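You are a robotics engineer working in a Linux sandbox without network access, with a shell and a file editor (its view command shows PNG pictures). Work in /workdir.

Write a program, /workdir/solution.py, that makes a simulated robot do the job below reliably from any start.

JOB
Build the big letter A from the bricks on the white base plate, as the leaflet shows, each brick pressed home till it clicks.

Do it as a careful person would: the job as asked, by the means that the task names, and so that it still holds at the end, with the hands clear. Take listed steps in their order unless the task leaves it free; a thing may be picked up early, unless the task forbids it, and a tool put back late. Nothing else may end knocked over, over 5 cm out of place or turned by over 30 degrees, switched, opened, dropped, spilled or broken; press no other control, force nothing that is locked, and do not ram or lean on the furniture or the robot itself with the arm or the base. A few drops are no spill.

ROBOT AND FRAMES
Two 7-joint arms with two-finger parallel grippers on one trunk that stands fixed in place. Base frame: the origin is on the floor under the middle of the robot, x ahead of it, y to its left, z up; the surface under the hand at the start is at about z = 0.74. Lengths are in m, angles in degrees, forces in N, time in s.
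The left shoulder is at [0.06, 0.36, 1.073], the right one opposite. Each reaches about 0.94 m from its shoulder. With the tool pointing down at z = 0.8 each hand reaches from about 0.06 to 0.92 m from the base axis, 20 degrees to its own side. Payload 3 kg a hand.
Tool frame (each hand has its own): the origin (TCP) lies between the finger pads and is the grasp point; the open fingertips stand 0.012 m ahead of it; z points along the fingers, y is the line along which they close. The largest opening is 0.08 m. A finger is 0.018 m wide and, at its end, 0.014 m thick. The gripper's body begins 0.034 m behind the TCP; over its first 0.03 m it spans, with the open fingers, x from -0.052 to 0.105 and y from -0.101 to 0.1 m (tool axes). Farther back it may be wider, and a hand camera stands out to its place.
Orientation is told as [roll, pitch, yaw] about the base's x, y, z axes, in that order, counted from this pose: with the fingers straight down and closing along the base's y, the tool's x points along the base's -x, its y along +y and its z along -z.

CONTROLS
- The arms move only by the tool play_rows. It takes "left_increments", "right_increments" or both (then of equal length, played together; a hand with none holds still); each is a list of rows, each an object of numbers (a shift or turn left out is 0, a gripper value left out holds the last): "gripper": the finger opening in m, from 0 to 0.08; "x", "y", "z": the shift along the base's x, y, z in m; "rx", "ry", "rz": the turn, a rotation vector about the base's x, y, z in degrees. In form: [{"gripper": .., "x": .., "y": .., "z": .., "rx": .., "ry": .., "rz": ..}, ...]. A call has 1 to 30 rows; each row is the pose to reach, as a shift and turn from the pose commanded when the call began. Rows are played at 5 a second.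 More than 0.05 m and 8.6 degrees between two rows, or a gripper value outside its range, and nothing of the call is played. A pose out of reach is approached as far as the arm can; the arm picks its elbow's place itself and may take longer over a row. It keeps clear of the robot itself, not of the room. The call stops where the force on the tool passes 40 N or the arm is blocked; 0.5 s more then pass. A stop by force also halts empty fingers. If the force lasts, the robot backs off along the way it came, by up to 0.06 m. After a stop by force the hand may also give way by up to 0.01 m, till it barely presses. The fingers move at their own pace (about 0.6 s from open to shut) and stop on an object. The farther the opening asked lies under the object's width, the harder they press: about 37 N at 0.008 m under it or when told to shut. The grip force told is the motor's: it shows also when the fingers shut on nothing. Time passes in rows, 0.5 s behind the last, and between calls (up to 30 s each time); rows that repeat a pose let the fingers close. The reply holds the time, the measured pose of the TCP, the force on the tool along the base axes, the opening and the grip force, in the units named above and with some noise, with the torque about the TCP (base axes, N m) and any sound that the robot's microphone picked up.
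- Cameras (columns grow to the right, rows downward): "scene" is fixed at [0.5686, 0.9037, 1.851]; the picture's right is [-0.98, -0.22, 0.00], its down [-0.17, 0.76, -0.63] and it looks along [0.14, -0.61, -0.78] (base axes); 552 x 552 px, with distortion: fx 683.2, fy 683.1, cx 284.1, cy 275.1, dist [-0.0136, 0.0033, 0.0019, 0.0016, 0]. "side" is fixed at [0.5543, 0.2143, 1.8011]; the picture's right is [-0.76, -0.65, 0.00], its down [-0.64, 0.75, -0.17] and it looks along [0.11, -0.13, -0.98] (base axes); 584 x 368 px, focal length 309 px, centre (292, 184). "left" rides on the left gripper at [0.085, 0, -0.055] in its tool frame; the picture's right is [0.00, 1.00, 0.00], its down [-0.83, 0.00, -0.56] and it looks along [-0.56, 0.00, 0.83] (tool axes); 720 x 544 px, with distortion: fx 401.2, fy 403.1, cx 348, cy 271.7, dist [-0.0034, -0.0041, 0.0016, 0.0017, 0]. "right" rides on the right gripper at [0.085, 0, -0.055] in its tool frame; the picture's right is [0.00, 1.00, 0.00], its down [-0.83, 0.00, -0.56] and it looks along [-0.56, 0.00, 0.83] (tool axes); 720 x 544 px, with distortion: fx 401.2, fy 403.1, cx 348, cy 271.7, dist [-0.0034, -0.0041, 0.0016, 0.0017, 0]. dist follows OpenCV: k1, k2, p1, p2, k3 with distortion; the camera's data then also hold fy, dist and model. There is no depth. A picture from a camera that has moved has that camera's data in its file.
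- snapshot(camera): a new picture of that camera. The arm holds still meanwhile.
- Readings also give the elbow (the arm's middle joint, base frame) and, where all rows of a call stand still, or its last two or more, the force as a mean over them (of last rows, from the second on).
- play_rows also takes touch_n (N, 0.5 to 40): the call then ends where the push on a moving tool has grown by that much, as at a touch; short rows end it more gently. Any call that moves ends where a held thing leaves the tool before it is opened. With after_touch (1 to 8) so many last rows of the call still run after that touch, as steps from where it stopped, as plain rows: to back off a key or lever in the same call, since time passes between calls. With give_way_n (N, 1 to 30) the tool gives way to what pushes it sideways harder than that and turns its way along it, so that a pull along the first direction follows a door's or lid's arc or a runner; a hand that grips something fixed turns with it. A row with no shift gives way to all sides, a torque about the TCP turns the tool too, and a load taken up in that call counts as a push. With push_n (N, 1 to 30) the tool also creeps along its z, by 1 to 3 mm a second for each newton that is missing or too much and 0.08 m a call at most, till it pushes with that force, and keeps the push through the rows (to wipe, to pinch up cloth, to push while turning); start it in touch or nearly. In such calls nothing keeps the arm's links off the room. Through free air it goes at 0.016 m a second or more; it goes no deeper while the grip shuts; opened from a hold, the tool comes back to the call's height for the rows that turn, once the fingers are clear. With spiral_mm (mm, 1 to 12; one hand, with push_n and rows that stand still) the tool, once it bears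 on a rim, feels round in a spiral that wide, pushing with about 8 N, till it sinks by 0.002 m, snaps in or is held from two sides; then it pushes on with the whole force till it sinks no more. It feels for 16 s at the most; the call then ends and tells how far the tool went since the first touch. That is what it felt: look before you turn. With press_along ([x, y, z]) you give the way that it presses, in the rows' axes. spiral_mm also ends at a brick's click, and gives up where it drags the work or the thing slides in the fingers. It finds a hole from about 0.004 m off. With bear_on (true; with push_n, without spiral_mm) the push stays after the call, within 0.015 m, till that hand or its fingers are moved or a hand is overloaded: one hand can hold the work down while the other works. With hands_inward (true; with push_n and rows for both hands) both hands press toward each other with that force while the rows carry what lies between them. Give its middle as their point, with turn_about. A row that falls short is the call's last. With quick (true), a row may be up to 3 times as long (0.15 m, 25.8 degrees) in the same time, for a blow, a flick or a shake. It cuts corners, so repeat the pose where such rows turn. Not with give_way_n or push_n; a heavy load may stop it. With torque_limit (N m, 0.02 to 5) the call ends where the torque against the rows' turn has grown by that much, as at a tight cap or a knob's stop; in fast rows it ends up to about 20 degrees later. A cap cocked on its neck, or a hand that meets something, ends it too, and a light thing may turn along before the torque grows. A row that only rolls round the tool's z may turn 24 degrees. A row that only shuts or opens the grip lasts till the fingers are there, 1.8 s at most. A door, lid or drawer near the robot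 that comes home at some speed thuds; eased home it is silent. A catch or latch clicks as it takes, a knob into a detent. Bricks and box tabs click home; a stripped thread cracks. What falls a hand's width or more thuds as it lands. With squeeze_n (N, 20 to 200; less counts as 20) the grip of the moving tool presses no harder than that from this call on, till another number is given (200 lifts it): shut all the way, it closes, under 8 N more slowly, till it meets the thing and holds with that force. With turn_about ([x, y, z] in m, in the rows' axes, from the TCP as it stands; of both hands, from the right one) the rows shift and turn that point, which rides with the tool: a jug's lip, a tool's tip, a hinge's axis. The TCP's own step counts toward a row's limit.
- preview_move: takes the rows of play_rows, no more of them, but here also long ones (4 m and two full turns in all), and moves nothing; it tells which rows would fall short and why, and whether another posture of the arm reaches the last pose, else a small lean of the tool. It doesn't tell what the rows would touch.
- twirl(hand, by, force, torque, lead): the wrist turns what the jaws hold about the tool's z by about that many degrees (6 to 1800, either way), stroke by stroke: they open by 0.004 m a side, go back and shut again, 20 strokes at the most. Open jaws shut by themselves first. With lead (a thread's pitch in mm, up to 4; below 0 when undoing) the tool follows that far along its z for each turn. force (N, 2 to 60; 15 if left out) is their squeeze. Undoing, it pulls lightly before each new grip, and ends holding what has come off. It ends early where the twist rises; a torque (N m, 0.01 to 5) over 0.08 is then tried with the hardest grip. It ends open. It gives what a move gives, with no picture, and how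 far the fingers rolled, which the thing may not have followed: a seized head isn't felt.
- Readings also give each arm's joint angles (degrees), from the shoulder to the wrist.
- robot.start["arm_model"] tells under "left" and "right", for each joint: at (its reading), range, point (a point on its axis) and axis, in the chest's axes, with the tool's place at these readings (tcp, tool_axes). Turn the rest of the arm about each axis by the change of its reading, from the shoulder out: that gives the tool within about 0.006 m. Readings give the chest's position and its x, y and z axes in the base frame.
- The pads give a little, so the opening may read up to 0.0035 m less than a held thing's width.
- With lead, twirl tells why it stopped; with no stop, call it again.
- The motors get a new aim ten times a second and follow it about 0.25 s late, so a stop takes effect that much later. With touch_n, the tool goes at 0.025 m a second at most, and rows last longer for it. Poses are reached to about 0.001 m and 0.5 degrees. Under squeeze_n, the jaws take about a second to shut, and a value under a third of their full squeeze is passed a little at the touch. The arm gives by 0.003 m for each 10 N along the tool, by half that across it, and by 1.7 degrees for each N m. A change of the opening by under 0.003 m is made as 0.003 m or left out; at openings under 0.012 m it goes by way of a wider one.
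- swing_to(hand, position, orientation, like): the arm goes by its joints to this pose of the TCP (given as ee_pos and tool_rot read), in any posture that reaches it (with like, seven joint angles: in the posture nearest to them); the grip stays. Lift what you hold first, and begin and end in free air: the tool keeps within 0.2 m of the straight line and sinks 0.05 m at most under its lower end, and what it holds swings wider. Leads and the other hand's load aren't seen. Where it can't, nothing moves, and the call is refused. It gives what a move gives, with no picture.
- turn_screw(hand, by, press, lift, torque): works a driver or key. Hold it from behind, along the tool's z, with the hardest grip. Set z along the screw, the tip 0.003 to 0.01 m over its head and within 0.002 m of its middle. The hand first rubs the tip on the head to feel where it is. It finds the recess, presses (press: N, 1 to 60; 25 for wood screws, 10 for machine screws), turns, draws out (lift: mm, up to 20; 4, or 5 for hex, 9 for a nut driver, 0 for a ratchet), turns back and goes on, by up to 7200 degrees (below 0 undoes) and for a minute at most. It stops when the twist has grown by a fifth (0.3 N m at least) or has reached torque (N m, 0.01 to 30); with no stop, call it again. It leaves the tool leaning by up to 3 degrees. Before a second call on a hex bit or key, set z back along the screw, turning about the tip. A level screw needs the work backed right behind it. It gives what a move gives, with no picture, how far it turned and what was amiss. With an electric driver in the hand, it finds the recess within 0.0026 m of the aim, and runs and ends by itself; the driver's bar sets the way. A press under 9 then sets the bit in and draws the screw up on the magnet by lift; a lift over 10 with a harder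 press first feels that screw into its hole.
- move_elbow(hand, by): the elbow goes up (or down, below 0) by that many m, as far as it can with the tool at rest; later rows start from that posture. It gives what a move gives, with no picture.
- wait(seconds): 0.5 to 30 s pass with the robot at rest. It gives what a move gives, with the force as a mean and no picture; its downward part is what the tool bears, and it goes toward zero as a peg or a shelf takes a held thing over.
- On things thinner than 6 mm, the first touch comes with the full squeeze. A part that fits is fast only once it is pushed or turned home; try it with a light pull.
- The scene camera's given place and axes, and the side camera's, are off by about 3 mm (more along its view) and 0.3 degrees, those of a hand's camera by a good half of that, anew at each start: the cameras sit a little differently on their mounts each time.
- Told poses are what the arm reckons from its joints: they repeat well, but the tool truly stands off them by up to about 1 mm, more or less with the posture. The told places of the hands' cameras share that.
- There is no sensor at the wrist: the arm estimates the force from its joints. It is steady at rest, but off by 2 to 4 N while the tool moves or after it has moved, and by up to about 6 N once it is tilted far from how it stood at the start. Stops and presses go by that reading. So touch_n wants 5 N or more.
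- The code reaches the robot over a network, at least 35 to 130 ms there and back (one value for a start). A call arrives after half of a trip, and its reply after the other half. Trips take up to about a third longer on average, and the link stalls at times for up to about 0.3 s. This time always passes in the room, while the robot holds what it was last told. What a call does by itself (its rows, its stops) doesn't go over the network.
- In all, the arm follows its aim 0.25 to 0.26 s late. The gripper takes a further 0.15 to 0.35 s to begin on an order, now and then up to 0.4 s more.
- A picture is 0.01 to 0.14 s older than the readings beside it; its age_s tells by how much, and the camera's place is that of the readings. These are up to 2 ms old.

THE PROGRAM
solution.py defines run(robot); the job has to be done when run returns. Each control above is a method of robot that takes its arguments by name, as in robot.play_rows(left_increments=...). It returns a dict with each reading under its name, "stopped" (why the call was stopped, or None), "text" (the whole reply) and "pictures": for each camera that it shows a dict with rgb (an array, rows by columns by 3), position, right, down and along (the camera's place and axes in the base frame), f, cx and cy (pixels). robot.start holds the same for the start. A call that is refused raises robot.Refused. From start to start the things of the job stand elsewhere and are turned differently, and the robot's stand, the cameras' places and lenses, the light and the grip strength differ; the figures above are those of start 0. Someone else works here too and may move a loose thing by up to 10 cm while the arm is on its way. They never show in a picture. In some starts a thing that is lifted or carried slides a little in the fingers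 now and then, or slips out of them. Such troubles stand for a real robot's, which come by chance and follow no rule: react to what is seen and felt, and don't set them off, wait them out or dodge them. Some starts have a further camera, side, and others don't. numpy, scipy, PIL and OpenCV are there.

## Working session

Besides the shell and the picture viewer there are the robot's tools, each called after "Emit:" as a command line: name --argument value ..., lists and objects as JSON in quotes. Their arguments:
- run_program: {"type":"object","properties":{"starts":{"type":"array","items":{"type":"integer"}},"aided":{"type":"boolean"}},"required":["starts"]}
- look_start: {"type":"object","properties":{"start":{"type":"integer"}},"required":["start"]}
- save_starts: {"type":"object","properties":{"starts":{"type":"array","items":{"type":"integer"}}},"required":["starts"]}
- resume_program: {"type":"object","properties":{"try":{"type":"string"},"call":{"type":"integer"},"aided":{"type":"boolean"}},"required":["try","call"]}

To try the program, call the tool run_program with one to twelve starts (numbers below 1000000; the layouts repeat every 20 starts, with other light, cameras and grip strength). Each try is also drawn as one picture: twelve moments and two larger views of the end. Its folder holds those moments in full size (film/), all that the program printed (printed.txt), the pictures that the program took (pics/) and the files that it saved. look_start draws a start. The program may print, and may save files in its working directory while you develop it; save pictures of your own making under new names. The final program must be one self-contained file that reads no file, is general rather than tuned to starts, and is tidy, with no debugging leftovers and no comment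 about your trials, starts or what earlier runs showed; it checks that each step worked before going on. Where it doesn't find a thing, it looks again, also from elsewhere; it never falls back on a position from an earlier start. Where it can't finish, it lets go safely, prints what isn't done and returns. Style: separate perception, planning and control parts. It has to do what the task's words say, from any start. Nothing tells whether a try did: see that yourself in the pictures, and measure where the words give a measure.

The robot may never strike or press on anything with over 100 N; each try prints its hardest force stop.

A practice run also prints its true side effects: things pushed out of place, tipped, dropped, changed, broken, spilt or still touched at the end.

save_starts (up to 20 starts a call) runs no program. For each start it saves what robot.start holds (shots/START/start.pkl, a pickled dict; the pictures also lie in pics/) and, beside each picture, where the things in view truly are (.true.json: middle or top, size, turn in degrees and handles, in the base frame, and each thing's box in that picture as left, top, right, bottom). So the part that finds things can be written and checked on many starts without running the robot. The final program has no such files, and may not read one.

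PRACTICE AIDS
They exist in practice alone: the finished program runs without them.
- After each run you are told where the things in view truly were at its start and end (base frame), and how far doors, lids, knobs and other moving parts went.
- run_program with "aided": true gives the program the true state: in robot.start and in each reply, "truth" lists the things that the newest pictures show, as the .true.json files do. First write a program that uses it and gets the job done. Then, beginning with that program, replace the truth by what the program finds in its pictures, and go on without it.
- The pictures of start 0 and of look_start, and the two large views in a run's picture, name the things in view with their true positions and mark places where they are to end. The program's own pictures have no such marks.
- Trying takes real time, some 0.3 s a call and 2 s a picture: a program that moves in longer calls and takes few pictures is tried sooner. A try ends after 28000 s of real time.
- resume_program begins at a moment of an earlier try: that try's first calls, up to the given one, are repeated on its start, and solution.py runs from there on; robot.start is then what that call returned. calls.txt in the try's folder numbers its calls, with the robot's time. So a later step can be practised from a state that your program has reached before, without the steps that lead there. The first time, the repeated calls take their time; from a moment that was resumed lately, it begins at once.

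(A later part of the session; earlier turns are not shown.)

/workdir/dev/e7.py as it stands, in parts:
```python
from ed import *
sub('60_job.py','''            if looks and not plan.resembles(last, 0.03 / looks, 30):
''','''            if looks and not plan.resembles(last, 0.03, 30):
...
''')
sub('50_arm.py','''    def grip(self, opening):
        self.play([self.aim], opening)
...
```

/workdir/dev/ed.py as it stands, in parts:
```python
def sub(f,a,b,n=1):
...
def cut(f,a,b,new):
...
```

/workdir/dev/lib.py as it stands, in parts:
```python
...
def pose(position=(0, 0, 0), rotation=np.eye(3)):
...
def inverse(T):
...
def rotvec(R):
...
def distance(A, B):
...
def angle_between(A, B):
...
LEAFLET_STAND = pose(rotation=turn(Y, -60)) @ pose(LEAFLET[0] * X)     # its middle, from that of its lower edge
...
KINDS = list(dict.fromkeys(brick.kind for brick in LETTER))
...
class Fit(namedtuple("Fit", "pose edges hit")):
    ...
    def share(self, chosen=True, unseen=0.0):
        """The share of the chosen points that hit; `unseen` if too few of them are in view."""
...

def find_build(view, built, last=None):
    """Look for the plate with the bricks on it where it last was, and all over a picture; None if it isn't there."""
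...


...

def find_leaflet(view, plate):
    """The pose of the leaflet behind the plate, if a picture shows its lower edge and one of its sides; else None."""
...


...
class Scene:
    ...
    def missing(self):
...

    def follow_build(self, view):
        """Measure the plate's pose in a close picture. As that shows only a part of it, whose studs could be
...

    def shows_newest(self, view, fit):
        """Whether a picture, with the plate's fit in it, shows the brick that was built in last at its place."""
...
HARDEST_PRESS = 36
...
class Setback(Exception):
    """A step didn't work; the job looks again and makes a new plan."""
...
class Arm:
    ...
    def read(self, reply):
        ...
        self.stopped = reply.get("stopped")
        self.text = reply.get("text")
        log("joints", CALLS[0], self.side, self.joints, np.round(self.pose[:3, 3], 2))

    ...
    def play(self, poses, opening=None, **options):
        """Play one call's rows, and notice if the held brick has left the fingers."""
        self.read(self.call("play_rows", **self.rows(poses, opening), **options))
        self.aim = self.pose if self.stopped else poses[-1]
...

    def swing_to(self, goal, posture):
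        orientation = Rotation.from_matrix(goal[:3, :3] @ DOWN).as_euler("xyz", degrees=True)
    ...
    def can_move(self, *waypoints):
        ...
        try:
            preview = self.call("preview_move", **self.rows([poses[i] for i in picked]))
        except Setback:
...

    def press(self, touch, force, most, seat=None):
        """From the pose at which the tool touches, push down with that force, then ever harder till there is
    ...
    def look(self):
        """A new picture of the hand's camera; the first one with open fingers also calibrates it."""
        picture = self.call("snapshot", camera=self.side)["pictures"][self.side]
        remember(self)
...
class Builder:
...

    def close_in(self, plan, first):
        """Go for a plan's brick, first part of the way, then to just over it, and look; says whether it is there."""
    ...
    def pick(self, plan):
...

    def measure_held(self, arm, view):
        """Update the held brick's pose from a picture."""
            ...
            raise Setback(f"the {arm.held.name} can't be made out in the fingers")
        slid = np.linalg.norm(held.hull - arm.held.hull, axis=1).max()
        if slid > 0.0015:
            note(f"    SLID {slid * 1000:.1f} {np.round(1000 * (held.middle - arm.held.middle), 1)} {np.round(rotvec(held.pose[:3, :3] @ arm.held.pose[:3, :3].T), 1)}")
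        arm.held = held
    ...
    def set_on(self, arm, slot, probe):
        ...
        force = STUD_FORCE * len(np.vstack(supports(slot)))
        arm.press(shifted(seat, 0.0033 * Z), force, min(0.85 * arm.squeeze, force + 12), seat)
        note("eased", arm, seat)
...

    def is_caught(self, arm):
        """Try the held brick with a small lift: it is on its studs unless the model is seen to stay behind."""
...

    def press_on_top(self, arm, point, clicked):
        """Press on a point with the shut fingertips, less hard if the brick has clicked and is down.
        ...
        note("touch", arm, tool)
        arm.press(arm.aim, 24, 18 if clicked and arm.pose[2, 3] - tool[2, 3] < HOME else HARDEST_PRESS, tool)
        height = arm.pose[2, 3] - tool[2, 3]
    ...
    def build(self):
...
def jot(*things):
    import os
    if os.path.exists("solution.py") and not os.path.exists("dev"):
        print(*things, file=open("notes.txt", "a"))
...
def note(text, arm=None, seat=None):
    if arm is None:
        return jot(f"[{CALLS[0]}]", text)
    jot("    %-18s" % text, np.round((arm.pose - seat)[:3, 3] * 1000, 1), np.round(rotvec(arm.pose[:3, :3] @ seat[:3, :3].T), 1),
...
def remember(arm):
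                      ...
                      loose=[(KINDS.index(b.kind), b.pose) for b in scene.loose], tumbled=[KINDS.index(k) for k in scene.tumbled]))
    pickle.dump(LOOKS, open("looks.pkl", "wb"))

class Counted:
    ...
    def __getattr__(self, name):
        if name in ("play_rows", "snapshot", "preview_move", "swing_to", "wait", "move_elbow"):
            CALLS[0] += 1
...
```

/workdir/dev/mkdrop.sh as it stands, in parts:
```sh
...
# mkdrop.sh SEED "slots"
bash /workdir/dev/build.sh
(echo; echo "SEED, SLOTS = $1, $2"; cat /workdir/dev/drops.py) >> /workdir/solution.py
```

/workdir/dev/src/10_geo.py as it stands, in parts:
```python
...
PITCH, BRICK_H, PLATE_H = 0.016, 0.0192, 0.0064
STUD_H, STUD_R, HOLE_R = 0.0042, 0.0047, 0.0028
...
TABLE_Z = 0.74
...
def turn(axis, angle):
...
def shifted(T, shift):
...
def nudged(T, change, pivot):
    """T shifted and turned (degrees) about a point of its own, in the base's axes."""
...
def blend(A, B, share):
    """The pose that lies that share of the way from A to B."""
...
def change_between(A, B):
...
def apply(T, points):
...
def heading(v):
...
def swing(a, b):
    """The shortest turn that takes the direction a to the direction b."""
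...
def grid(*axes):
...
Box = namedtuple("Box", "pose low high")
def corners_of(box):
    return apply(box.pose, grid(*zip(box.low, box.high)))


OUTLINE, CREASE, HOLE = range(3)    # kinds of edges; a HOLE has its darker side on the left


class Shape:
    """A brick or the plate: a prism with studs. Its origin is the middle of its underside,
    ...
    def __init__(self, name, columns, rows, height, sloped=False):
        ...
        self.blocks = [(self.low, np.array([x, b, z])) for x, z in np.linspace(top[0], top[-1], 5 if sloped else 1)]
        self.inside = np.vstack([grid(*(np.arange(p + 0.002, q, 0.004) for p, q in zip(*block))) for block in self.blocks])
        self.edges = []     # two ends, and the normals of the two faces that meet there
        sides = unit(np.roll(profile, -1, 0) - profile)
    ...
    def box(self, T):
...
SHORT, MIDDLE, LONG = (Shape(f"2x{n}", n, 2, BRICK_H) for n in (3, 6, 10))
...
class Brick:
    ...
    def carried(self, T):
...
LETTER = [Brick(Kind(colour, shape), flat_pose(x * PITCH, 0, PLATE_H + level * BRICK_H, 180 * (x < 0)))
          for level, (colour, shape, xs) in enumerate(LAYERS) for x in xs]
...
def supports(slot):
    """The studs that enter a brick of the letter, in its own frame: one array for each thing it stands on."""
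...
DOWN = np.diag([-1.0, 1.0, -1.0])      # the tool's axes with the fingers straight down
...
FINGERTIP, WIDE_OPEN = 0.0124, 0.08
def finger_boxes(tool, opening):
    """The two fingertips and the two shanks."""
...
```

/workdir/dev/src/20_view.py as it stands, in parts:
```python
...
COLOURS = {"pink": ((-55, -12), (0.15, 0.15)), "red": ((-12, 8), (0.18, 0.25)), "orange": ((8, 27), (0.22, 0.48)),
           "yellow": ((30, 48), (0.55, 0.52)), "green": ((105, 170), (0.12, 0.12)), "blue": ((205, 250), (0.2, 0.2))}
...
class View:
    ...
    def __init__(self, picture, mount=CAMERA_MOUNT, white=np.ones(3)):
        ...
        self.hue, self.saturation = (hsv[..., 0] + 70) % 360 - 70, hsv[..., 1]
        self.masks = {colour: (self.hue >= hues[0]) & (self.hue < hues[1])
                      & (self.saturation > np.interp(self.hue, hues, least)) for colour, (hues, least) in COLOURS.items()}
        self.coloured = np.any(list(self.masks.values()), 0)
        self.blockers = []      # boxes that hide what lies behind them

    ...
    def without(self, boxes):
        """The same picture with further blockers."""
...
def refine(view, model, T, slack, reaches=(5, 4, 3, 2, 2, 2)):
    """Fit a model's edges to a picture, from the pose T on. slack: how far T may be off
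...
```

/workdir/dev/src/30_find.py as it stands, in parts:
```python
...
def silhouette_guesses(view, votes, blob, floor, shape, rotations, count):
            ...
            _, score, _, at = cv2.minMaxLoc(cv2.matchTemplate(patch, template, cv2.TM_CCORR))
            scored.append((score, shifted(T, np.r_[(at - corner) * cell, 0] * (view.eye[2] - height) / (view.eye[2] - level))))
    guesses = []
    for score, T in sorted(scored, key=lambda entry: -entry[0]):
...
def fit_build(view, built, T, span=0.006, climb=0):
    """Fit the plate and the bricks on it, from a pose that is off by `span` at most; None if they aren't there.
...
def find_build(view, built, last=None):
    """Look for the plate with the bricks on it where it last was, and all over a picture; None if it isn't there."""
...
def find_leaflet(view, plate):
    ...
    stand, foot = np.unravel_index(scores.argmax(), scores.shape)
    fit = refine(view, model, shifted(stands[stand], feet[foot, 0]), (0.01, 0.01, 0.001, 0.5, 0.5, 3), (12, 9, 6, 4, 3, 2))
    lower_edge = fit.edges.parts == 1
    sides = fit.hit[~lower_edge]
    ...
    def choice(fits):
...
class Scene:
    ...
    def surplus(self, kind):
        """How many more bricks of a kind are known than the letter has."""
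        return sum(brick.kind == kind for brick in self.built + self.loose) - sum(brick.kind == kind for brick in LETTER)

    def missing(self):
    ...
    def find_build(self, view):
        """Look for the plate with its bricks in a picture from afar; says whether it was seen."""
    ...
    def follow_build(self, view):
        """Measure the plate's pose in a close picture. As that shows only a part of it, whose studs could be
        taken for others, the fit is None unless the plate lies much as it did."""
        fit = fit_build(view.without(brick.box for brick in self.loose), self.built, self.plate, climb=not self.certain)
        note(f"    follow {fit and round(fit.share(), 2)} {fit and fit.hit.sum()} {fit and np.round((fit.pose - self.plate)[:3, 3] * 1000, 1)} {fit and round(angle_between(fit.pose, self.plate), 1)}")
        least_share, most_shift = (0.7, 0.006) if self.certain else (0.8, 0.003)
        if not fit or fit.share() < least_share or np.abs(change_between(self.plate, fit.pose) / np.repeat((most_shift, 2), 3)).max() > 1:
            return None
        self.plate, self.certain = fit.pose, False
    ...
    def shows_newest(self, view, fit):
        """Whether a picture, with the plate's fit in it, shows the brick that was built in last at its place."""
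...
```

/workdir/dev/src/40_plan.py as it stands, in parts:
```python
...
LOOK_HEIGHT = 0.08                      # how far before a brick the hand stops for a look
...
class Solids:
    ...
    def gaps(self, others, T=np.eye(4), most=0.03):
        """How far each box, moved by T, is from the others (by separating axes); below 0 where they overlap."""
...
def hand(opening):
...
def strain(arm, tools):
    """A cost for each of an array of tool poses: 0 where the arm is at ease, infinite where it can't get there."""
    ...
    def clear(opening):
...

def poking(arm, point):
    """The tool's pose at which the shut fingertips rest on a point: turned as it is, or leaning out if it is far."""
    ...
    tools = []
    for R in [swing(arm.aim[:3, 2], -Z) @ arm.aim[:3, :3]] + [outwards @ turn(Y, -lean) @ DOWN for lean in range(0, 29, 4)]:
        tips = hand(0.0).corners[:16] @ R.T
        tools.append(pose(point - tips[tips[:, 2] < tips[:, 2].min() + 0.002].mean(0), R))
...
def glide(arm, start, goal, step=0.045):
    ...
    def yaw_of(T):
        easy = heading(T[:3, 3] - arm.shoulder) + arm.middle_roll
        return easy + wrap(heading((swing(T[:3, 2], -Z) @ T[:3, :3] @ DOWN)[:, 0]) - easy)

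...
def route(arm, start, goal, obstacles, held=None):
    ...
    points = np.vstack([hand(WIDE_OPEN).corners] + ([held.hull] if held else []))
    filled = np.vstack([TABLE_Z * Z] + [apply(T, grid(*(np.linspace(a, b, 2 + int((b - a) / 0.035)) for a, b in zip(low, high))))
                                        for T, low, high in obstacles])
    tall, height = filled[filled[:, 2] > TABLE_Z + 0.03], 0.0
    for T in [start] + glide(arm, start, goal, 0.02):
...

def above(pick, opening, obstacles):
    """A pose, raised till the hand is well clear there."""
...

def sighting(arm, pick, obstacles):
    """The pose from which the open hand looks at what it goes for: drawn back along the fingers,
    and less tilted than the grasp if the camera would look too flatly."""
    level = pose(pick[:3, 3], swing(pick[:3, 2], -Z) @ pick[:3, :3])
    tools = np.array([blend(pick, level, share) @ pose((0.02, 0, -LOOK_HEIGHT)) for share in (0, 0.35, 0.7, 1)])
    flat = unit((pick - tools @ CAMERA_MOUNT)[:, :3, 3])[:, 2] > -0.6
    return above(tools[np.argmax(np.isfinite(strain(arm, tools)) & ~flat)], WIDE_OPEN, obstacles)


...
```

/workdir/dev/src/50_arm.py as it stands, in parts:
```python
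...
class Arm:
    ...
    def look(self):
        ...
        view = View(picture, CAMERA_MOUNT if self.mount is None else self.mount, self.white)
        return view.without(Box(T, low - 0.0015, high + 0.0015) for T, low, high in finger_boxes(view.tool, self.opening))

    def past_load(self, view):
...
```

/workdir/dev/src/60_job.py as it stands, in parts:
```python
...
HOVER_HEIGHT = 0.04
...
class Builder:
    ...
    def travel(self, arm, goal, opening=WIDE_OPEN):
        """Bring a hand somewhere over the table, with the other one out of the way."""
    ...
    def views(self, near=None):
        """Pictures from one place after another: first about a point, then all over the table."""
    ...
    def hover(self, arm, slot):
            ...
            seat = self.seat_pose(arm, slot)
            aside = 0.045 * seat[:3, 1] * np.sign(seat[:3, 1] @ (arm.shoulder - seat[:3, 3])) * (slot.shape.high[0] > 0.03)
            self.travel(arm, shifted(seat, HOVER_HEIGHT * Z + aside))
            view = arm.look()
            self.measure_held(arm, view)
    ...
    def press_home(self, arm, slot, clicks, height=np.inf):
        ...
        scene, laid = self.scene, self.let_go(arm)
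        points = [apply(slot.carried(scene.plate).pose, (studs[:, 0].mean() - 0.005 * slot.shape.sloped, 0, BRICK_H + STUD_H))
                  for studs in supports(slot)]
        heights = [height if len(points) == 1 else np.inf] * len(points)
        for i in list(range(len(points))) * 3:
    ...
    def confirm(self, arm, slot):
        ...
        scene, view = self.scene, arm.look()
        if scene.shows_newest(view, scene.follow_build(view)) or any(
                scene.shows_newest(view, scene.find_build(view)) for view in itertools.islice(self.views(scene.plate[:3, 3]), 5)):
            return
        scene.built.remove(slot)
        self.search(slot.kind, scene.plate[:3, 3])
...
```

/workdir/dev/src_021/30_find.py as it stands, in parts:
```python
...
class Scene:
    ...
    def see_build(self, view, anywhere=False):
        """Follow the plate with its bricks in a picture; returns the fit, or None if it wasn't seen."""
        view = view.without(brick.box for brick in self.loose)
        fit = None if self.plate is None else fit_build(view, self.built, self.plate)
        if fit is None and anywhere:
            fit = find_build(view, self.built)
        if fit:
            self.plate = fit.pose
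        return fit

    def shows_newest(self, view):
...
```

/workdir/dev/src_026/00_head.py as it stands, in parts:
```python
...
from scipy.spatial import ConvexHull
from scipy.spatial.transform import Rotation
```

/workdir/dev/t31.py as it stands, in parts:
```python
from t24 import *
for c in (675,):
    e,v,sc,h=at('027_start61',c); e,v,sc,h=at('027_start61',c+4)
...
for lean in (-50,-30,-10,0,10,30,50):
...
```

```bash
cd /workdir/dev; cp -r src src_027; python - <<'EOF'
import re,glob
from ed import *
sub('60_job.py','''        slid = np.linalg.norm(held.hull - arm.held.hull, axis=1).max()
        if slid > 0.0015:
''','')
sub('50_arm.py','''        self.text = reply.get("text")
''','')
sub('50_arm.py','def press(self, touch, force, most, seat=None):','def press(self, touch, force, most):')
sub('60_job.py','min(0.85 * arm.squeeze, force + 12), seat)','min(0.85 * arm.squeeze, force + 12))')
sub('60_job.py','else HARDEST_PRESS, tool)','else HARDEST_PRESS)')
for f in sorted(glob.glob('src/[0-6]*.py')):
    L=open(f).read().split('\n')
    keep=[l for l in L if not re.match(r'\s*(if .*: )?(note|log|misfit|remember)\(',l)]
    print(f,len(L)-len(keep))
    open(f,'w').write('\n'.join(keep))
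EOF
mv src/90_debug.py debug_old.py
cat > debug.py <<'EOF'


# ---- practice only: notes by wrapping
import os, sys, pickle
LOOKS, CALLS, LAST = [], [0], {}
ON_ROBOT = os.path.exists("solution.py") and not os.path.exists("dev")


def jot(*things, name="notes"):
    print(*things, file=open(name + ".txt", "a")) if ON_ROBOT else print(*things)


def note(*text):
    jot(f"[{CALLS[0]}]", *text)


def describe(plan):
    leave = plan.goal @ plan.grasp.hold
    lean = lambda T: np.degrees(np.arccos(min(-T[2, 2], 1)))
    return (f"{plan.brick.name}: {plan.arm.side} {'BUILD' if plan.final else 'LAY'} cost {plan.cost:.1f} open {plan.opening:.3f} hold {np.round(plan.grasp.hold[:3, 3] * 1000)} "
            f"from {np.round(plan.pick[:3, 3], 3)} tilt {lean(plan.pick):.0f} to {np.round(leave[:3, 3], 3)} tilt {lean(leave):.0f}" + ("" if plan.final else f" up {np.round(plan.goal[2, :3], 1)}"))


def spy(owner, name, before=None, after=None):
    inner = owner[name] if isinstance(owner, dict) else getattr(owner, name)

    def outer(*a, **k):
        memo = before and before(*a, **k)
        result = inner(*a, **k)
        after and after(result, memo, *a, **k)
        return result
    owner.__setitem__(name, outer) if isinstance(owner, dict) else setattr(owner, name, outer)


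def callers():
    f, names = sys._getframe(1), []
    while f:
        names.append(f.f_code.co_name)
        f = f.f_back
    return [n for n in names if n not in ("outer", "<lambda>", "<genexpr>")]


def remember(result, memo, arm):
    scene = BUILDER.scene
    LOOKS.append(dict(side=arm.side, by=callers()[1], mount=arm.mount, white=arm.white, opening=arm.opening, call=CALLS[0],
                      held=arm.held and (KINDS.index(arm.held.kind), arm.held.pose), plate=scene.plate, built=len(scene.built), trays=scene.trays, leaflet=scene.leaflet,
                      loose=[(KINDS.index(b.kind), b.pose) for b in scene.loose], tumbled=[KINDS.index(k) for k in scene.tumbled]))
    pickle.dump(LOOKS, open("looks.pkl", "wb"))
    if callers()[1] == "views":
        note(f"    view {arm.side} {np.round(arm.pose[:3, 3], 2)} for {callers()[2:5]} missing {[k.colour + k.shape.name for k in scene.missing()]}")


def after_call(reply, memo, arm, control, **k):
    if reply.get("heard"): note(f"    heard {reply['heard']} in {callers()[1:4]}")
    if control == "preview_move" and "short" in reply["text"]: note("    " + reply["text"][:170].replace("\n", " "))
    if reply.get("stopped") and "touch_n" not in k: note("    STOP", callers()[1:4], reply["stopped"][:100])
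    if control == "swing_to": note("    swung from", arm.joints)


def after_play(result, memo, arm, poses, *a, **k):
    by = callers()[1]
    if by == "press":
        jot("    %-8s" % callers()[2][:8], np.round((arm.pose - LAST["touch"])[:3, 3] * 1000, 1), arm.force, "stop" * bool(arm.stopped))
    if by == "move" and distance(arm.pose, arm.aim) > 0.003:
        note(f"    short {distance(arm.pose, arm.aim) * 1000:.1f} {angle_between(arm.pose, arm.aim):.1f} {arm.side} {arm.joints} {callers()[2:5]}")


def after_held(result, old, b, arm, view):
    slid = np.linalg.norm(old.hull - arm.held.hull, axis=1).max()
    if slid > 0.0015:
        note(f"    SLID {slid * 1000:.1f} {np.round(1000 * (arm.held.middle - old.middle), 1)} {np.round(rotvec(arm.held.pose[:3, :3] @ old.pose[:3, :3].T), 1)}")


def plate_note(tag):
    return lambda fit, old, sc, *a: note(f"    {tag} {fit and round(fit.share(), 2)} {fit and fit.hit.sum()} {fit and old is not None and np.round((fit.pose - old)[:3, 3] * 1000, 1)}")


def install():
    spy(Arm, "look", after=remember)
    spy(Arm, "call", after=after_call)
    spy(Arm, "play", after=after_play)
    spy(Arm, "press", before=lambda arm, touch, *a: LAST.update(touch=touch))
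    spy(Builder, "pick", before=lambda b, plan: note(describe(plan)))
    spy(Builder, "measure_held", before=lambda b, arm, view: arm.held, after=after_held)
    spy(Builder, "set_on", after=lambda h, m, b, arm, slot, probe: note(f"    set_on {probe} height {h * 1000:.1f} squeeze {arm.squeeze}"))
    spy(Builder, "press_on_top", after=lambda h, *a: note(f"    top height {h * 1000:.1f}"))
    spy(Builder, "is_caught", after=lambda r, *a: note("    CAUGHT" if r else "    MISSED/FREE"))
    spy(Builder, "close_in", after=lambda r, m, b, plan, first: r or note("    NOT THERE", first, describe(plan)))
    spy(Builder, "search", before=lambda b, kind, *a: note("    search", kind.colour, kind.shape.name, callers()[:2]),
        after=lambda r, m, b, kind, *a: note("    found", [(np.round(x.middle, 3), np.round(x.pose[2, :3], 2)) for x in b.scene.loose if x.kind == kind]))
    spy(Scene, "find_build", before=lambda sc, v: sc.plate, after=plate_note("find_build"))
    spy(Scene, "follow_build", before=lambda sc, v: sc.plate, after=plate_note("follow"))
    spy(Scene, "shows_newest", after=lambda r, *a: r or note("    NEWEST NOT SHOWN"))
    spy(globals(), "find_leaflet", after=lambda r, *a: note("    leaflet", r is not None and np.round((r @ inverse(LEAFLET_STAND))[:2, 3], 3)))
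    Setback.__init__ = lambda self, text: (Exception.__init__(self, text), note("SETBACK", text))[0]


class Counted:
    def __init__(self, robot):
        self.robot = robot

    def __getattr__(self, name):
        if name in ("play_rows", "snapshot", "preview_move", "swing_to", "wait", "move_elbow"):
            CALLS[0] += 1
        return getattr(self.robot, name)


if ON_ROBOT:
    install()


def run(robot):
    global BUILDER
    BUILDER = Builder(Counted(robot))
    BUILDER.build()
EOF
cat > build.sh <<'EOF'
#!/bin/bash
# build.sh: the final file -> solution.py ; build.sh debug: with notes
cat /workdir/dev/src/[0-9]*.py > /workdir/dev/final.py
cat /workdir/dev/final.py /workdir/dev/debug.py > /workdir/dev/lib.py
cp /workdir/dev/$([ "$1" = debug ] && echo lib || echo final).py /workdir/solution.py
EOF
sed -i 's/build.sh$/build.sh debug/' mkdrop.sh; bash build.sh; python -m pyflakes final.py 2>&1 | head; python -c "import final, lib"; awk 'length>120{print FILENAME":"FNR": "length}' src/*.py; wc -l final.py; grep -n "note\|log(" final.py
```

```text
src/00_head.py 0
src/10_geo.py 0
src/20_view.py 0
src/30_find.py 5
src/40_plan.py 0
src/50_arm.py 8
src/60_job.py 21
python3.13: No module named pyflakes
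src/10_geo.py:124: 123
src/20_view.py:27: 122
src/30_find.py:64: 127
src/30_find.py:241: 121
src/30_find.py:255: 123
src/30_find.py:312: 121
src/30_find.py:366: 138
src/40_plan.py:246: 124
src/40_plan.py:270: 129
src/50_arm.py:151: 122
src/60_job.py:228: 123
src/60_job.py:280: 126
src/60_job.py:308: 130
1721 final.py
426:    image = cv2.GaussianBlur(np.log(view.rgb + 15), (0, 0), blur / 2)
503:    red, blue = np.log(rgb[:, 0] / rgb[:, 1]), np.log(rgb[:, 2] / rgb[:, 1])
678:        profiles = sample(np.log(view.rgb + 15), at[:, None] + steps)
```

```bash
cd /workdir/dev; export OMP_NUM_THREADS=1 OPENBLAS_NUM_THREADS=1; cat > e8.py <<'EOF'
from ed import *
sub('10_geo.py','''        self.inside = np.vstack([grid(*(np.arange(p + 0.002, q, 0.004) for p, q in zip(*block))) for block in self.blocks])
''','''        self.inside = np.vstack([grid(*map(np.arange, low + 0.002, high, [0.004] * 3)) for low, high in self.blocks])
''')
sub('20_view.py','''        self.masks = {colour: (self.hue >= hues[0]) & (self.hue < hues[1])
                      & (self.saturation > np.interp(self.hue, hues, least)) for colour, (hues, least) in COLOURS.items()}
''','''        self.masks = {colour: (self.hue >= hues[0]) & (self.hue < hues[1])
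                      & (self.saturation > np.interp(self.hue, hues, least))
                      for colour, (hues, least) in COLOURS.items()}
''')
sub('30_find.py','''            scored.append((score, shifted(T, np.r_[(at - corner) * cell, 0] * (view.eye[2] - height) / (view.eye[2] - level))))
''','''            nearness = (view.eye[2] - height) / (view.eye[2] - level)
            scored.append((score, shifted(T, np.r_[at - corner, 0] * cell * nearness)))
''')
sub('30_find.py','''    fit = refine(view, model, shifted(stands[stand], feet[foot, 0]), (0.01, 0.01, 0.001, 0.5, 0.5, 3), (12, 9, 6, 4, 3, 2))
''','''    guess = shifted(stands[stand], feet[foot, 0])
    fit = refine(view, model, guess, (0.01, 0.01, 0.001, 0.5, 0.5, 3), (12, 9, 6, 4, 3, 2))
''')
sub('30_find.py','''        return sum(brick.kind == kind for brick in self.built + self.loose) - sum(brick.kind == kind for brick in LETTER)
''','''        known, needed = ([brick.kind for brick in bricks].count(kind) for bricks in (self.built + self.loose, LETTER))
        return known - needed
''')
sub('30_find.py','''        fit = fit_build(view.without(brick.box for brick in self.loose), self.built, self.plate, climb=not self.certain)
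        least_share, most_shift = (0.7, 0.006) if self.certain else (0.8, 0.003)
        if not fit or fit.share() < least_share or np.abs(change_between(self.plate, fit.pose) / np.repeat((most_shift, 2), 3)).max() > 1:
            return None
''','''        view = view.without(brick.box for brick in self.loose)
        fit = fit_build(view, self.built, self.plate, climb=not self.certain)
        least_share, most_shift = (0.7, 0.006) if self.certain else (0.8, 0.003)
        if not fit or fit.share() < least_share:
            return None
        if np.any(np.abs(change_between(self.plate, fit.pose)) > [most_shift] * 3 + [2] * 3):
            return None
''')
sub('40_plan.py','''    for R in [swing(arm.aim[:3, 2], -Z) @ arm.aim[:3, :3]] + [outwards @ turn(Y, -lean) @ DOWN for lean in range(0, 29, 4)]:
''','''    for R in [straightened(arm.aim)[:3, :3]] + [outwards @ turn(Y, -lean) @ DOWN for lean in range(0, 29, 4)]:
''')
sub('40_plan.py','''def poking(arm, point):''','''def straightened(tool):
    """A tool's pose with the fingers turned straight down."""
    return pose(tool[:3, 3], swing(tool[:3, 2], -Z) @ tool[:3, :3])


def poking(arm, point):''')
sub('40_plan.py','heading((swing(T[:3, 2], -Z) @ T[:3, :3] @ DOWN)[:, 0])','heading(-straightened(T)[:, 0])')
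sub('40_plan.py','''    level = pose(pick[:3, 3], swing(pick[:3, 2], -Z) @ pick[:3, :3])
    tools = np.array([blend(pick, level, share) @ pose((0.02, 0, -LOOK_HEIGHT)) for share in (0, 0.35, 0.7, 1)])
''','''    tools = np.array([blend(pick, straightened(pick), share) for share in (0, 0.35, 0.7, 1)])
    tools = tools @ pose((0.02, 0, -LOOK_HEIGHT))
''')
cut('40_plan.py','def above(pick','def sighting(','')
sub('40_plan.py','''    return above(tools[np.argmax(np.isfinite(strain(arm, tools)) & ~flat)], WIDE_OPEN, obstacles)
''','''    tool = tools[np.argmax(np.isfinite(strain(arm, tools)) & ~flat)]
    while hand(WIDE_OPEN).gaps(obstacles, tool).min() < 0.008:
        tool = shifted(tool, 0.01 * Z)
    return tool
''')
sub('40_plan.py','''    and less tilted than the grasp if the camera would look too flatly."""''','''    less tilted than the grasp if the camera would look too flatly, and raised till it is clear."""''')
sub('40_plan.py','''    filled = np.vstack([TABLE_Z * Z] + [apply(T, grid(*(np.linspace(a, b, 2 + int((b - a) / 0.035)) for a, b in zip(low, high))))
                                        for T, low, high in obstacles])
''','''    filled = np.vstack([TABLE_Z * Z] + [points_in(box, 0.035) for box in obstacles])
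''')
sub('10_geo.py','''    return apply(box.pose, grid(*zip(box.low, box.high)))
''','''    return apply(box.pose, grid(*zip(box.low, box.high)))


def points_in(box, spacing):
    """A lattice that fills a box out to its corners."""
    return apply(box.pose, grid(*(np.linspace(a, b, 2 + int((b - a) / spacing)) for a, b in zip(box.low, box.high))))
''')
sub('60_job.py','''            aside = 0.045 * seat[:3, 1] * np.sign(seat[:3, 1] @ (arm.shoulder - seat[:3, 3])) * (slot.shape.high[0] > 0.03)
            self.travel(arm, shifted(seat, HOVER_HEIGHT * Z + aside))
''','''            aside = seat[:3, 1] * np.sign(seat[:3, 1] @ (arm.shoulder - seat[:3, 3]))
            self.travel(arm, shifted(seat, HOVER_HEIGHT * Z + 0.045 * aside * (slot.shape in (MIDDLE, LONG))))
''')
sub('60_job.py','''        points = [apply(slot.carried(scene.plate).pose, (studs[:, 0].mean() - 0.005 * slot.shape.sloped, 0, BRICK_H + STUD_H))
                  for studs in supports(slot)]
''','''        along = [studs[:, 0].mean() - 0.005 * slot.shape.sloped for studs in supports(slot)]
        points = apply(slot.carried(scene.plate).pose, grid(along, [0], [BRICK_H + STUD_H]))
''')
sub('60_job.py','''        if scene.shows_newest(view, scene.follow_build(view)) or any(
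                scene.shows_newest(view, scene.find_build(view)) for view in itertools.islice(self.views(scene.plate[:3, 3]), 5)):
            return
''','''        if scene.shows_newest(view, scene.follow_build(view)):
            return
        for view in itertools.islice(self.views(scene.plate[:3, 3]), 5):
            if scene.shows_newest(view, scene.find_build(view)):
                return
''')
sub('50_arm.py','''        return view.without(Box(T, low - 0.0015, high + 0.0015) for T, low, high in finger_boxes(view.tool, self.opening))
''','''        fingers = finger_boxes(view.tool, self.opening)
        return view.without(Box(T, low - 0.0015, high + 0.0015) for T, low, high in fingers)
''')
sub('00_head.py','import Rotation\n\n','import Rotation\n')
sub('60_job.py','\n\n# ====','\n\n# ====')
EOF
python e8.py; bash build.sh;  awk 'length>120{print FILENAME":"FNR": "length}' src/*.py; grep -n -B4 "^# ====" final.py | cut -c1-80; python t31.py | tail -8
cat >> drops.py <<'EOF'


# practice only: spoil the remembered pose of the plate, as if it had been moved
def spoil(b, arm, slot):
    n = len(b.scene.built)
    if n in MOVES and n not in LAST.setdefault("moved", []):
        LAST["moved"].append(n)
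        random = b.arms[0].robot.random
        shift = random.uniform(0.01, 0.1) * (turn(Z, random.uniform(0, 360)) @ X)
        angle = random.choice([0, 0, random.uniform(-20, 20)])
        b.scene.plate = nudged(b.scene.plate, np.r_[shift, 0, 0, angle], np.zeros(3))
        note(f"SPOILT {np.round(shift * 1000)} {angle:.0f}")


spy(Builder, "hover", before=spoil)
EOF
sed -i 's/SEED, SLOTS = $1, $2/SEED, SLOTS, MOVES = $1, $2, ${3:-()}/' mkdrop.sh; cat mkdrop.sh; bash mkdrop.sh 7 "{2,8,12,14}" "{0,3,6,9,13,15}"; tail -62 ../solution.py | head -12; python -c "import ast;ast.parse(open('/workdir/solution.py').read())"
```

```text
src/30_find.py:242: 121
16-from scipy.spatial import ConvexHull
17-from scipy.spatial.transform import Rotation
18-
19-
20:# ============================================================ geometry and m
--
243-        ((-0.028, -0.101, -0.11), (0.028, 0.101, -0.034)), ((-0.052, -0.035,
244-        ((0, -0.03, -0.10), (0.105, 0.03, -0.056)), ((-0.05, -0.05, -0.26), 
245-
246-
247:# ============================================================ perception: p
--
487-        T = nudged(start, change[:6] * scale, model.pivot)
488-    return Fit(T, edges, (np.abs(offsets - J @ step) < 0.9) & (sure > 0.2))
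489-
490-
491:# ============================================================ perception: f
--
868-        *others, newest = self.structure()
869-        view = view.without(brick.box for brick in others)
870-        return bool(fit) and fit.share(fit.edges.parts == len(self.built)) >
871-
872:# ============================================================ planning
--
1174-def viewpoint(x, y, z=1.08, lean=20):
1175-    return pose((x, y, z), turn(Y, lean) @ DOWN)
1176-
1177-
1178:# ============================================================ control
--
1331-        """The view with the held brick as a blocker."""
1332-        return view.without([self.held.carried(view.tool).box] if self.held
1333-
1334-
1335:# ============================================================ the job
pink sloped 2x2 brick: left LAY cost 10.4 open 0.056 hold [-10.   0.   6.] from [0.65 0.35 0.76] tilt 50 to [0.6  0.35 0.77] tilt 39 up [-0.8  0.   0.6]
-50 [559.98 200.   832.1    0.   -15.     0.  ]
-30 [567.73 200.   835.89   0.    -9.     0.  ]
-10 [566.41 200.   835.31   0.   -10.     0.  ]
0 [580. 200. 840.   0.   0.   0.]
10 [594.2  200.   842.26   0.    10.     0.  ]
30 [622.68 200.   839.28   0.    30.     0.  ]
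50 [648.43 200.   826.74   0.    50.     0.  ]
#!/bin/bash
# mkdrop.sh SEED "slots"
bash /workdir/dev/build.sh debug
(echo; echo "SEED, SLOTS, MOVES = $1, $2, ${3:-()}"; cat /workdir/dev/drops.py) >> /workdir/solution.py


def run(robot):
    global BUILDER
    BUILDER = Builder(Counted(robot))
    BUILDER.build()

SEED, SLOTS, MOVES = 7, {2,8,12,14}, {0,3,6,9,13,15}


# practice only: let bricks fall at random moments of their way
class Dropper(Counted):
```

Emit:
run_program --starts '[64,66,69,71]'

```text
start 64: the program ran to its end; ended at 742 s after 582 calls; force stops 0; side effects: none; picture: runs/028_start64/film.png
truly, at the start (base frame, m): white base plate middle [0.595, 0.007, 0.745], turned -150.0 degrees; blue two-by-three brick middle [0.542, -0.326, 0.757], turned 16.0 degrees; blue two-by-three brick middle [0.478, -0.25, 0.757], turned -78.0 degrees; orange two-by-three brick middle [0.576, -0.424, 0.757], turned 98.0 degrees; orange two-by-three brick middle [0.481, 0.358, 0.757], turned -82.0 degrees; red two-by-three brick middle [0.485, -0.332, 0.757], turned -86.0 degrees; red two-by-three brick middle [0.561, -0.243, 0.757], turned -78.0 degrees; green two-by-three brick middle [0.598, 0.215, 0.757], turned -72.0 degrees; green two-by-three brick middle [0.498, 0.277, 0.757], turned -73.0 degrees; yellow two-by-ten brick middle [0.656, 0.344, 0.757], turned -78.0 degrees; blue two-by-three brick middle [0.581, 0.295, 0.757], turned -78.0 degrees; blue two-by-three brick middle [0.563, 0.375, 0.757], turned -76.0 degrees; orange two-by-three brick middle [0.659, -0.399, 0.757], turned -91.0 degrees; orange two-by-three brick middle [0.492, -0.413, 0.757], turned -84.0 degrees; pink two-by-six brick middle [0.648,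 -0.269, 0.757], turned -88.0 degrees; pink two-by-two sloped brick middle [0.515, 0.197, 0.757], turned -73.0 degrees
truly, at the end (base frame, m): white base plate middle [0.599, 0.005, 0.745], turned -151.0 degrees; blue two-by-three brick middle [0.564, -0.014, 0.854], turned 29.0 degrees; blue two-by-three brick middle [0.634, 0.025, 0.854], turned -151.0 degrees; orange two-by-three brick middle [0.662, 0.04, 0.777], turned 29.0 degrees; orange two-by-three brick middle [0.634, 0.025, 0.873], turned -151.0 degrees; red two-by-three brick middle [0.648, 0.033, 0.796], turned 29.0 degrees; red two-by-three brick middle [0.55, -0.022, 0.796], turned -151.0 degrees; green two-by-three brick middle [0.648, 0.033, 0.816], turned -151.0 degrees; green two-by-three brick middle [0.55, -0.022, 0.816], turned -151.0 degrees; yellow two-by-ten brick middle [0.599, 0.006, 0.835], turned -151.0 degrees; blue two-by-three brick middle [0.536, -0.029, 0.758], turned -151.0 degrees; blue two-by-three brick middle [0.662, 0.04, 0.758], turned -151.0 degrees; orange two-by-three brick middle [0.564, -0.014, 0.873], turned -151.0 degrees; orange two-by-three brick middle [0.536, -0.029, 0.777], turned -151.0 degrees; pink two-by-six brick middle [0.599, 0.006, 0.893], turned -151.0 degrees; pink two-by-two sloped brick middle [0.585, -0.002, 0.912], turned -151.0 degrees
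Setback: the orange 2x3 brick slipped out of the fingers.
Setback: the yellow 2x10 brick slipped out of the fingers.
Setback: the orange 2x3 brick slipped out of the fingers.
The letter A is built.

start 66: the program ran to its end; ended at 914 s after 679 calls; force stops 1, the hardest at 40 N; side effects: none; picture: runs/028_start66/film.png
truly, at the start (base frame, m): white base plate middle [0.64, 0.041, 0.745], turned 162.0 degrees; blue two-by-three brick middle [0.647, -0.278, 0.757], turned -100.0 degrees; blue two-by-three brick middle [0.568, -0.191, 0.757], turned -87.0 degrees; orange two-by-three brick middle [0.665, -0.349, 0.757], turned 12.0 degrees; orange two-by-three brick middle [0.571, 0.393, 0.757], turned -93.0 degrees; red two-by-three brick middle [0.563, -0.273, 0.757], turned -94.0 degrees; red two-by-three brick middle [0.652, -0.197, 0.757], turned -87.0 degrees; green two-by-three brick middle [0.656, 0.23, 0.757], turned -84.0 degrees; green two-by-three brick middle [0.572, 0.311, 0.757], turned -85.0 degrees; yellow two-by-ten brick middle [0.739, 0.345, 0.757], turned -90.0 degrees; blue two-by-three brick middle [0.683, 0.323, 0.757], turned 18.0 degrees; blue two-by-three brick middle [0.655, 0.394, 0.757], turned -87.0 degrees; orange two-by-three brick middle [0.725, -0.366, 0.757], turned -100.0 degrees; orange two-by-three brick middle [0.558, -0.355, 0.757], turned -93.0 degrees; pink two-by-six brick middle [0.733, -0.236, 0.757], turned -97.0 degrees; pink two-by-two sloped brick middle [0.572, 0.229, 0.757], turned -84.0 degrees
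truly, at the end (base frame, m): white base plate middle [0.638, 0.042, 0.745], turned 163.0 degrees; blue two-by-three brick middle [0.676, 0.03, 0.854], turned 163.0 degrees; blue two-by-three brick middle [0.6, 0.054, 0.854], turned -17.0 degrees; orange two-by-three brick middle [0.676, 0.03, 0.873], turned -17.0 degrees; orange two-by-three brick middle [0.707, 0.021, 0.777], turned -17.0 degrees; red two-by-three brick middle [0.585, 0.059, 0.796], turned -17.0 degrees; red two-by-three brick middle [0.692, 0.026, 0.796], turned -17.0 degrees; green two-by-three brick middle [0.585, 0.059, 0.816], turned -17.0 degrees; green two-by-three brick middle [0.692, 0.026, 0.816], turned -17.0 degrees; yellow two-by-ten brick middle [0.638, 0.042, 0.835], turned -17.0 degrees; blue two-by-three brick middle [0.707, 0.021, 0.758], turned -17.0 degrees; blue two-by-three brick middle [0.569, 0.063, 0.758], turned -17.0 degrees; orange two-by-three brick middle [0.6, 0.054, 0.873], turned -17.0 degrees; orange two-by-three brick middle [0.569, 0.063, 0.777], turned 163.0 degrees; pink two-by-six brick middle [0.638, 0.042, 0.893], turned 163.0 degrees; pink two-by-two sloped brick middle [0.654, 0.038, 0.912], turned -17.0 degrees
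Setback: the orange 2x3 brick slipped out of the fingers.
Setback: the yellow 2x10 brick slipped out of the fingers.
Setback: the orange 2x3 brick slipped out of the fingers.
Setback: the pink sloped 2x2 brick slipped out of the fingers.
Setback: no way was found to take a pink sloped 2x2 brick.
Setback: no way was found to take a pink sloped 2x2 brick.
Setback: no way was found to take a pink sloped 2x2 brick.
Setback: no way was found to take a pink sloped 2x2 brick.
Setback: no way was found to take a pink sloped 2x2 brick.
Setback: the pink sloped 2x2 brick can't be made out in the fingers.
Setback: the left arm was held up: stopped in row 12 (left hand): the force on the tool passed its limit at 40 N (the readings are from after the stop); the commanded pose is now the measured one.
The letter A is built.

start 69: the program ran to its end; ended at 1044 s after 773 calls; force stops 1, the hardest at 56 N; side effects: big a is still touched; picture: runs/028_start69/film.png
truly, at the start (base frame, m): white base plate middle [0.67, 0.035, 0.745], turned -145.0 degrees; blue two-by-three brick middle [0.566, -0.274, 0.757], turned 84.0 degrees; blue two-by-three brick middle [0.488, -0.201, 0.757], turned -81.0 degrees; orange two-by-three brick middle [0.577, -0.363, 0.757], turned -86.0 degrees; orange two-by-three brick middle [0.531, 0.436, 0.757], turned -104.0 degrees; red two-by-three brick middle [0.49, -0.283, 0.757], turned -89.0 degrees; red two-by-three brick middle [0.572, -0.199, 0.757], turned -82.0 degrees; green two-by-three brick middle [0.586, 0.26, 0.757], turned -94.0 degrees; green two-by-three brick middle [0.517, 0.355, 0.757], turned -95.0 degrees; yellow two-by-ten brick middle [0.688, 0.358, 0.757], turned -100.0 degrees;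 blue two-by-three brick middle [0.6, 0.341, 0.757], turned -100.0 degrees; blue two-by-three brick middle [0.614, 0.421, 0.757], turned -97.0 degrees; orange two-by-three brick middle [0.661, -0.36, 0.757], turned -94.0 degrees; orange two-by-three brick middle [0.493, -0.365, 0.757], turned -87.0 degrees; pink two-by-six brick middle [0.657, -0.23, 0.757], turned -91.0 degrees; pink two-by-two sloped brick middle [0.503, 0.274, 0.757], turned -95.0 degrees
truly, at the end (base frame, m): white base plate middle [0.692, 0.04, 0.781], turned -127.0 degrees; blue two-by-three brick middle [0.621, 0.142, 0.756], turned 54.0 degrees; blue two-by-three brick middle [0.573, 0.078, 0.756], turned -126.0 degrees; orange two-by-three brick middle [0.558, 0.089, 0.756], turned -126.0 degrees; orange two-by-three brick middle [0.712, 0.115, 0.757], turned -127.0 degrees; red two-by-three brick middle [0.61, 0.03, 0.756], turned -126.0 degrees; red two-by-three brick middle [0.677, 0.121, 0.756], turned -126.0 degrees; green two-by-three brick middle [0.661, 0.132, 0.756], turned -126.0 degrees; green two-by-three brick middle [0.595, 0.042, 0.756], turned -126.0 degrees; yellow two-by-ten brick middle [0.613, 0.098, 0.756], turned -126.0 degrees; blue two-by-three brick middle [0.725, 0.105, 0.771], turned -127.0 degrees; blue two-by-three brick middle [0.639, -0.01, 0.771], turned -127.0 degrees; orange two-by-three brick middle [0.605, 0.153, 0.756], turned -126.0 degrees; orange two-by-three brick middle [0.625, 0.0, 0.757], turned -127.0 degrees; pink two-by-six brick middle [0.566, 0.133, 0.756], turned -126.0 degrees; pink two-by-two sloped brick middle [0.541, 0.131, 0.756], turned -126.0 degrees
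Setback: the orange 2x3 brick slipped out of the fingers.
Setback: the yellow 2x10 brick slipped out of the fingers.
Setback: the orange 2x3 brick slipped out of the fingers.
Setback: the pink sloped 2x2 brick slipped out of the fingers.
Setback: the left arm was held up: it fell short.
Setback: the left arm was held up: it fell short.
Setback: the pink sloped 2x2 brick can't be made out in the fingers.
Setback: the left arm was held up: it fell short.
Setback: the left arm was held up: it fell short.
Setback: the left arm was held up: it fell short.
Setback: the left arm was held up: it fell short.
Giving up: the arms keep being held up.
Setback: the left arm was held up: stopped in row 15 (left hand): the force on the tool passed its limit at 56 N (the readings are from after the stop); the commanded pose is now the measured one.
Not built in: pink sloped 2x2 brick, pink sloped 2x2 brick.

start 71: the program ran to its end; ended at 998 s after 720 calls; force stops 0; side effects: none; picture: runs/028_start71/film.png
truly, at the start (base frame, m): white base plate middle [0.661, 0.012, 0.745], turned -17.0 degrees; blue two-by-three brick middle [0.615, -0.33, 0.757], turned -93.0 degrees; blue two-by-three brick middle [0.527, -0.252, 0.757], turned -80.0 degrees; orange two-by-three brick middle [0.619, -0.411, 0.757], turned -85.0 degrees; orange two-by-three brick middle [0.527, 0.333, 0.757], turned -81.0 degrees; red two-by-three brick middle [0.531, -0.334, 0.757], turned -88.0 degrees; red two-by-three brick middle [0.611, -0.248, 0.757], turned -81.0 degrees; green two-by-three brick middle [0.646, 0.192, 0.757], turned -72.0 degrees; green two-by-three brick middle [0.545, 0.253, 0.757], turned -72.0 degrees; yellow two-by-ten brick middle [0.702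, 0.322, 0.757], turned -78.0 degrees; blue two-by-three brick middle [0.627, 0.272, 0.757], turned -77.0 degrees; blue two-by-three brick middle [0.609, 0.352, 0.757], turned -75.0 degrees; orange two-by-three brick middle [0.703, -0.407, 0.757], turned -93.0 degrees; orange two-by-three brick middle [0.535, -0.416, 0.757], turned -86.0 degrees; pink two-by-six brick middle [0.696, -0.277, 0.757], turned -90.0 degrees; pink two-by-two sloped brick middle [0.564, 0.173, 0.757], turned -72.0 degrees
truly, at the end (base frame, m): white base plate middle [0.66, 0.008, 0.745], turned -17.0 degrees; blue two-by-three brick middle [0.622, 0.02, 0.854], turned -17.0 degrees; blue two-by-three brick middle [0.699, -0.003, 0.854], turned -17.0 degrees; orange two-by-three brick middle [0.699, -0.003, 0.873], turned 163.0 degrees; orange two-by-three brick middle [0.622, 0.02, 0.873], turned -17.0 degrees; red two-by-three brick middle [0.607, 0.025, 0.796], turned -17.0 degrees; red two-by-three brick middle [0.714, -0.008, 0.796], turned -17.0 degrees; green two-by-three brick middle [0.607, 0.025, 0.816], turned -17.0 degrees; green two-by-three brick middle [0.714, -0.008, 0.816], turned -17.0 degrees; yellow two-by-ten brick middle [0.66, 0.008, 0.835], turned -17.0 degrees; blue two-by-three brick middle [0.591, 0.03, 0.758], turned -17.0 degrees; blue two-by-three brick middle [0.729, -0.013, 0.758], turned -17.0 degrees; orange two-by-three brick middle [0.591, 0.03, 0.777], turned 163.0 degrees; orange two-by-three brick middle [0.729, -0.013, 0.777], turned -17.0 degrees; pink two-by-six brick middle [0.661, 0.009, 0.893], turned 163.0 degrees; pink two-by-two sloped brick middle [0.638, 0.113, 0.752], turned 147.0 degrees
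Setback: the blue 2x3 brick can't be built in as it is held.
Setback: the yellow 2x10 brick slipped out of the fingers.
Setback: the orange 2x3 brick slipped out of the fingers.
Setback: the pink sloped 2x2 brick slipped out of the fingers.
Setback: no way was found to take a pink sloped 2x2 brick.
Setback: no way was found to take a pink sloped 2x2 brick.
Setback: no way was found to take a pink sloped 2x2 brick.
Setback: no way was found to take a pink sloped 2x2 brick.
Setback: no way was found to take a pink sloped 2x2 brick.
Setback: no way was found to take a pink sloped 2x2 brick.
Setback: no way was found to take a pink sloped 2x2 brick.
Setback: no way was found to take a pink sloped 2x2 brick.
Setback: no way was found to take a pink sloped 2x2 brick.
Setback: no way was found to take a pink sloped 2x2 brick.
Setback: no way was found to take a pink sloped 2x2 brick.
Setback: no way was found to take a pink sloped 2x2 brick.
Setback: no way was found to take a pink sloped 2x2 brick.
Setback: no way was found to take a pink sloped 2x2 brick.
Giving up: no way was found to take a pink sloped 2x2 brick.
Not built in: pink sloped 2x2 brick.
```

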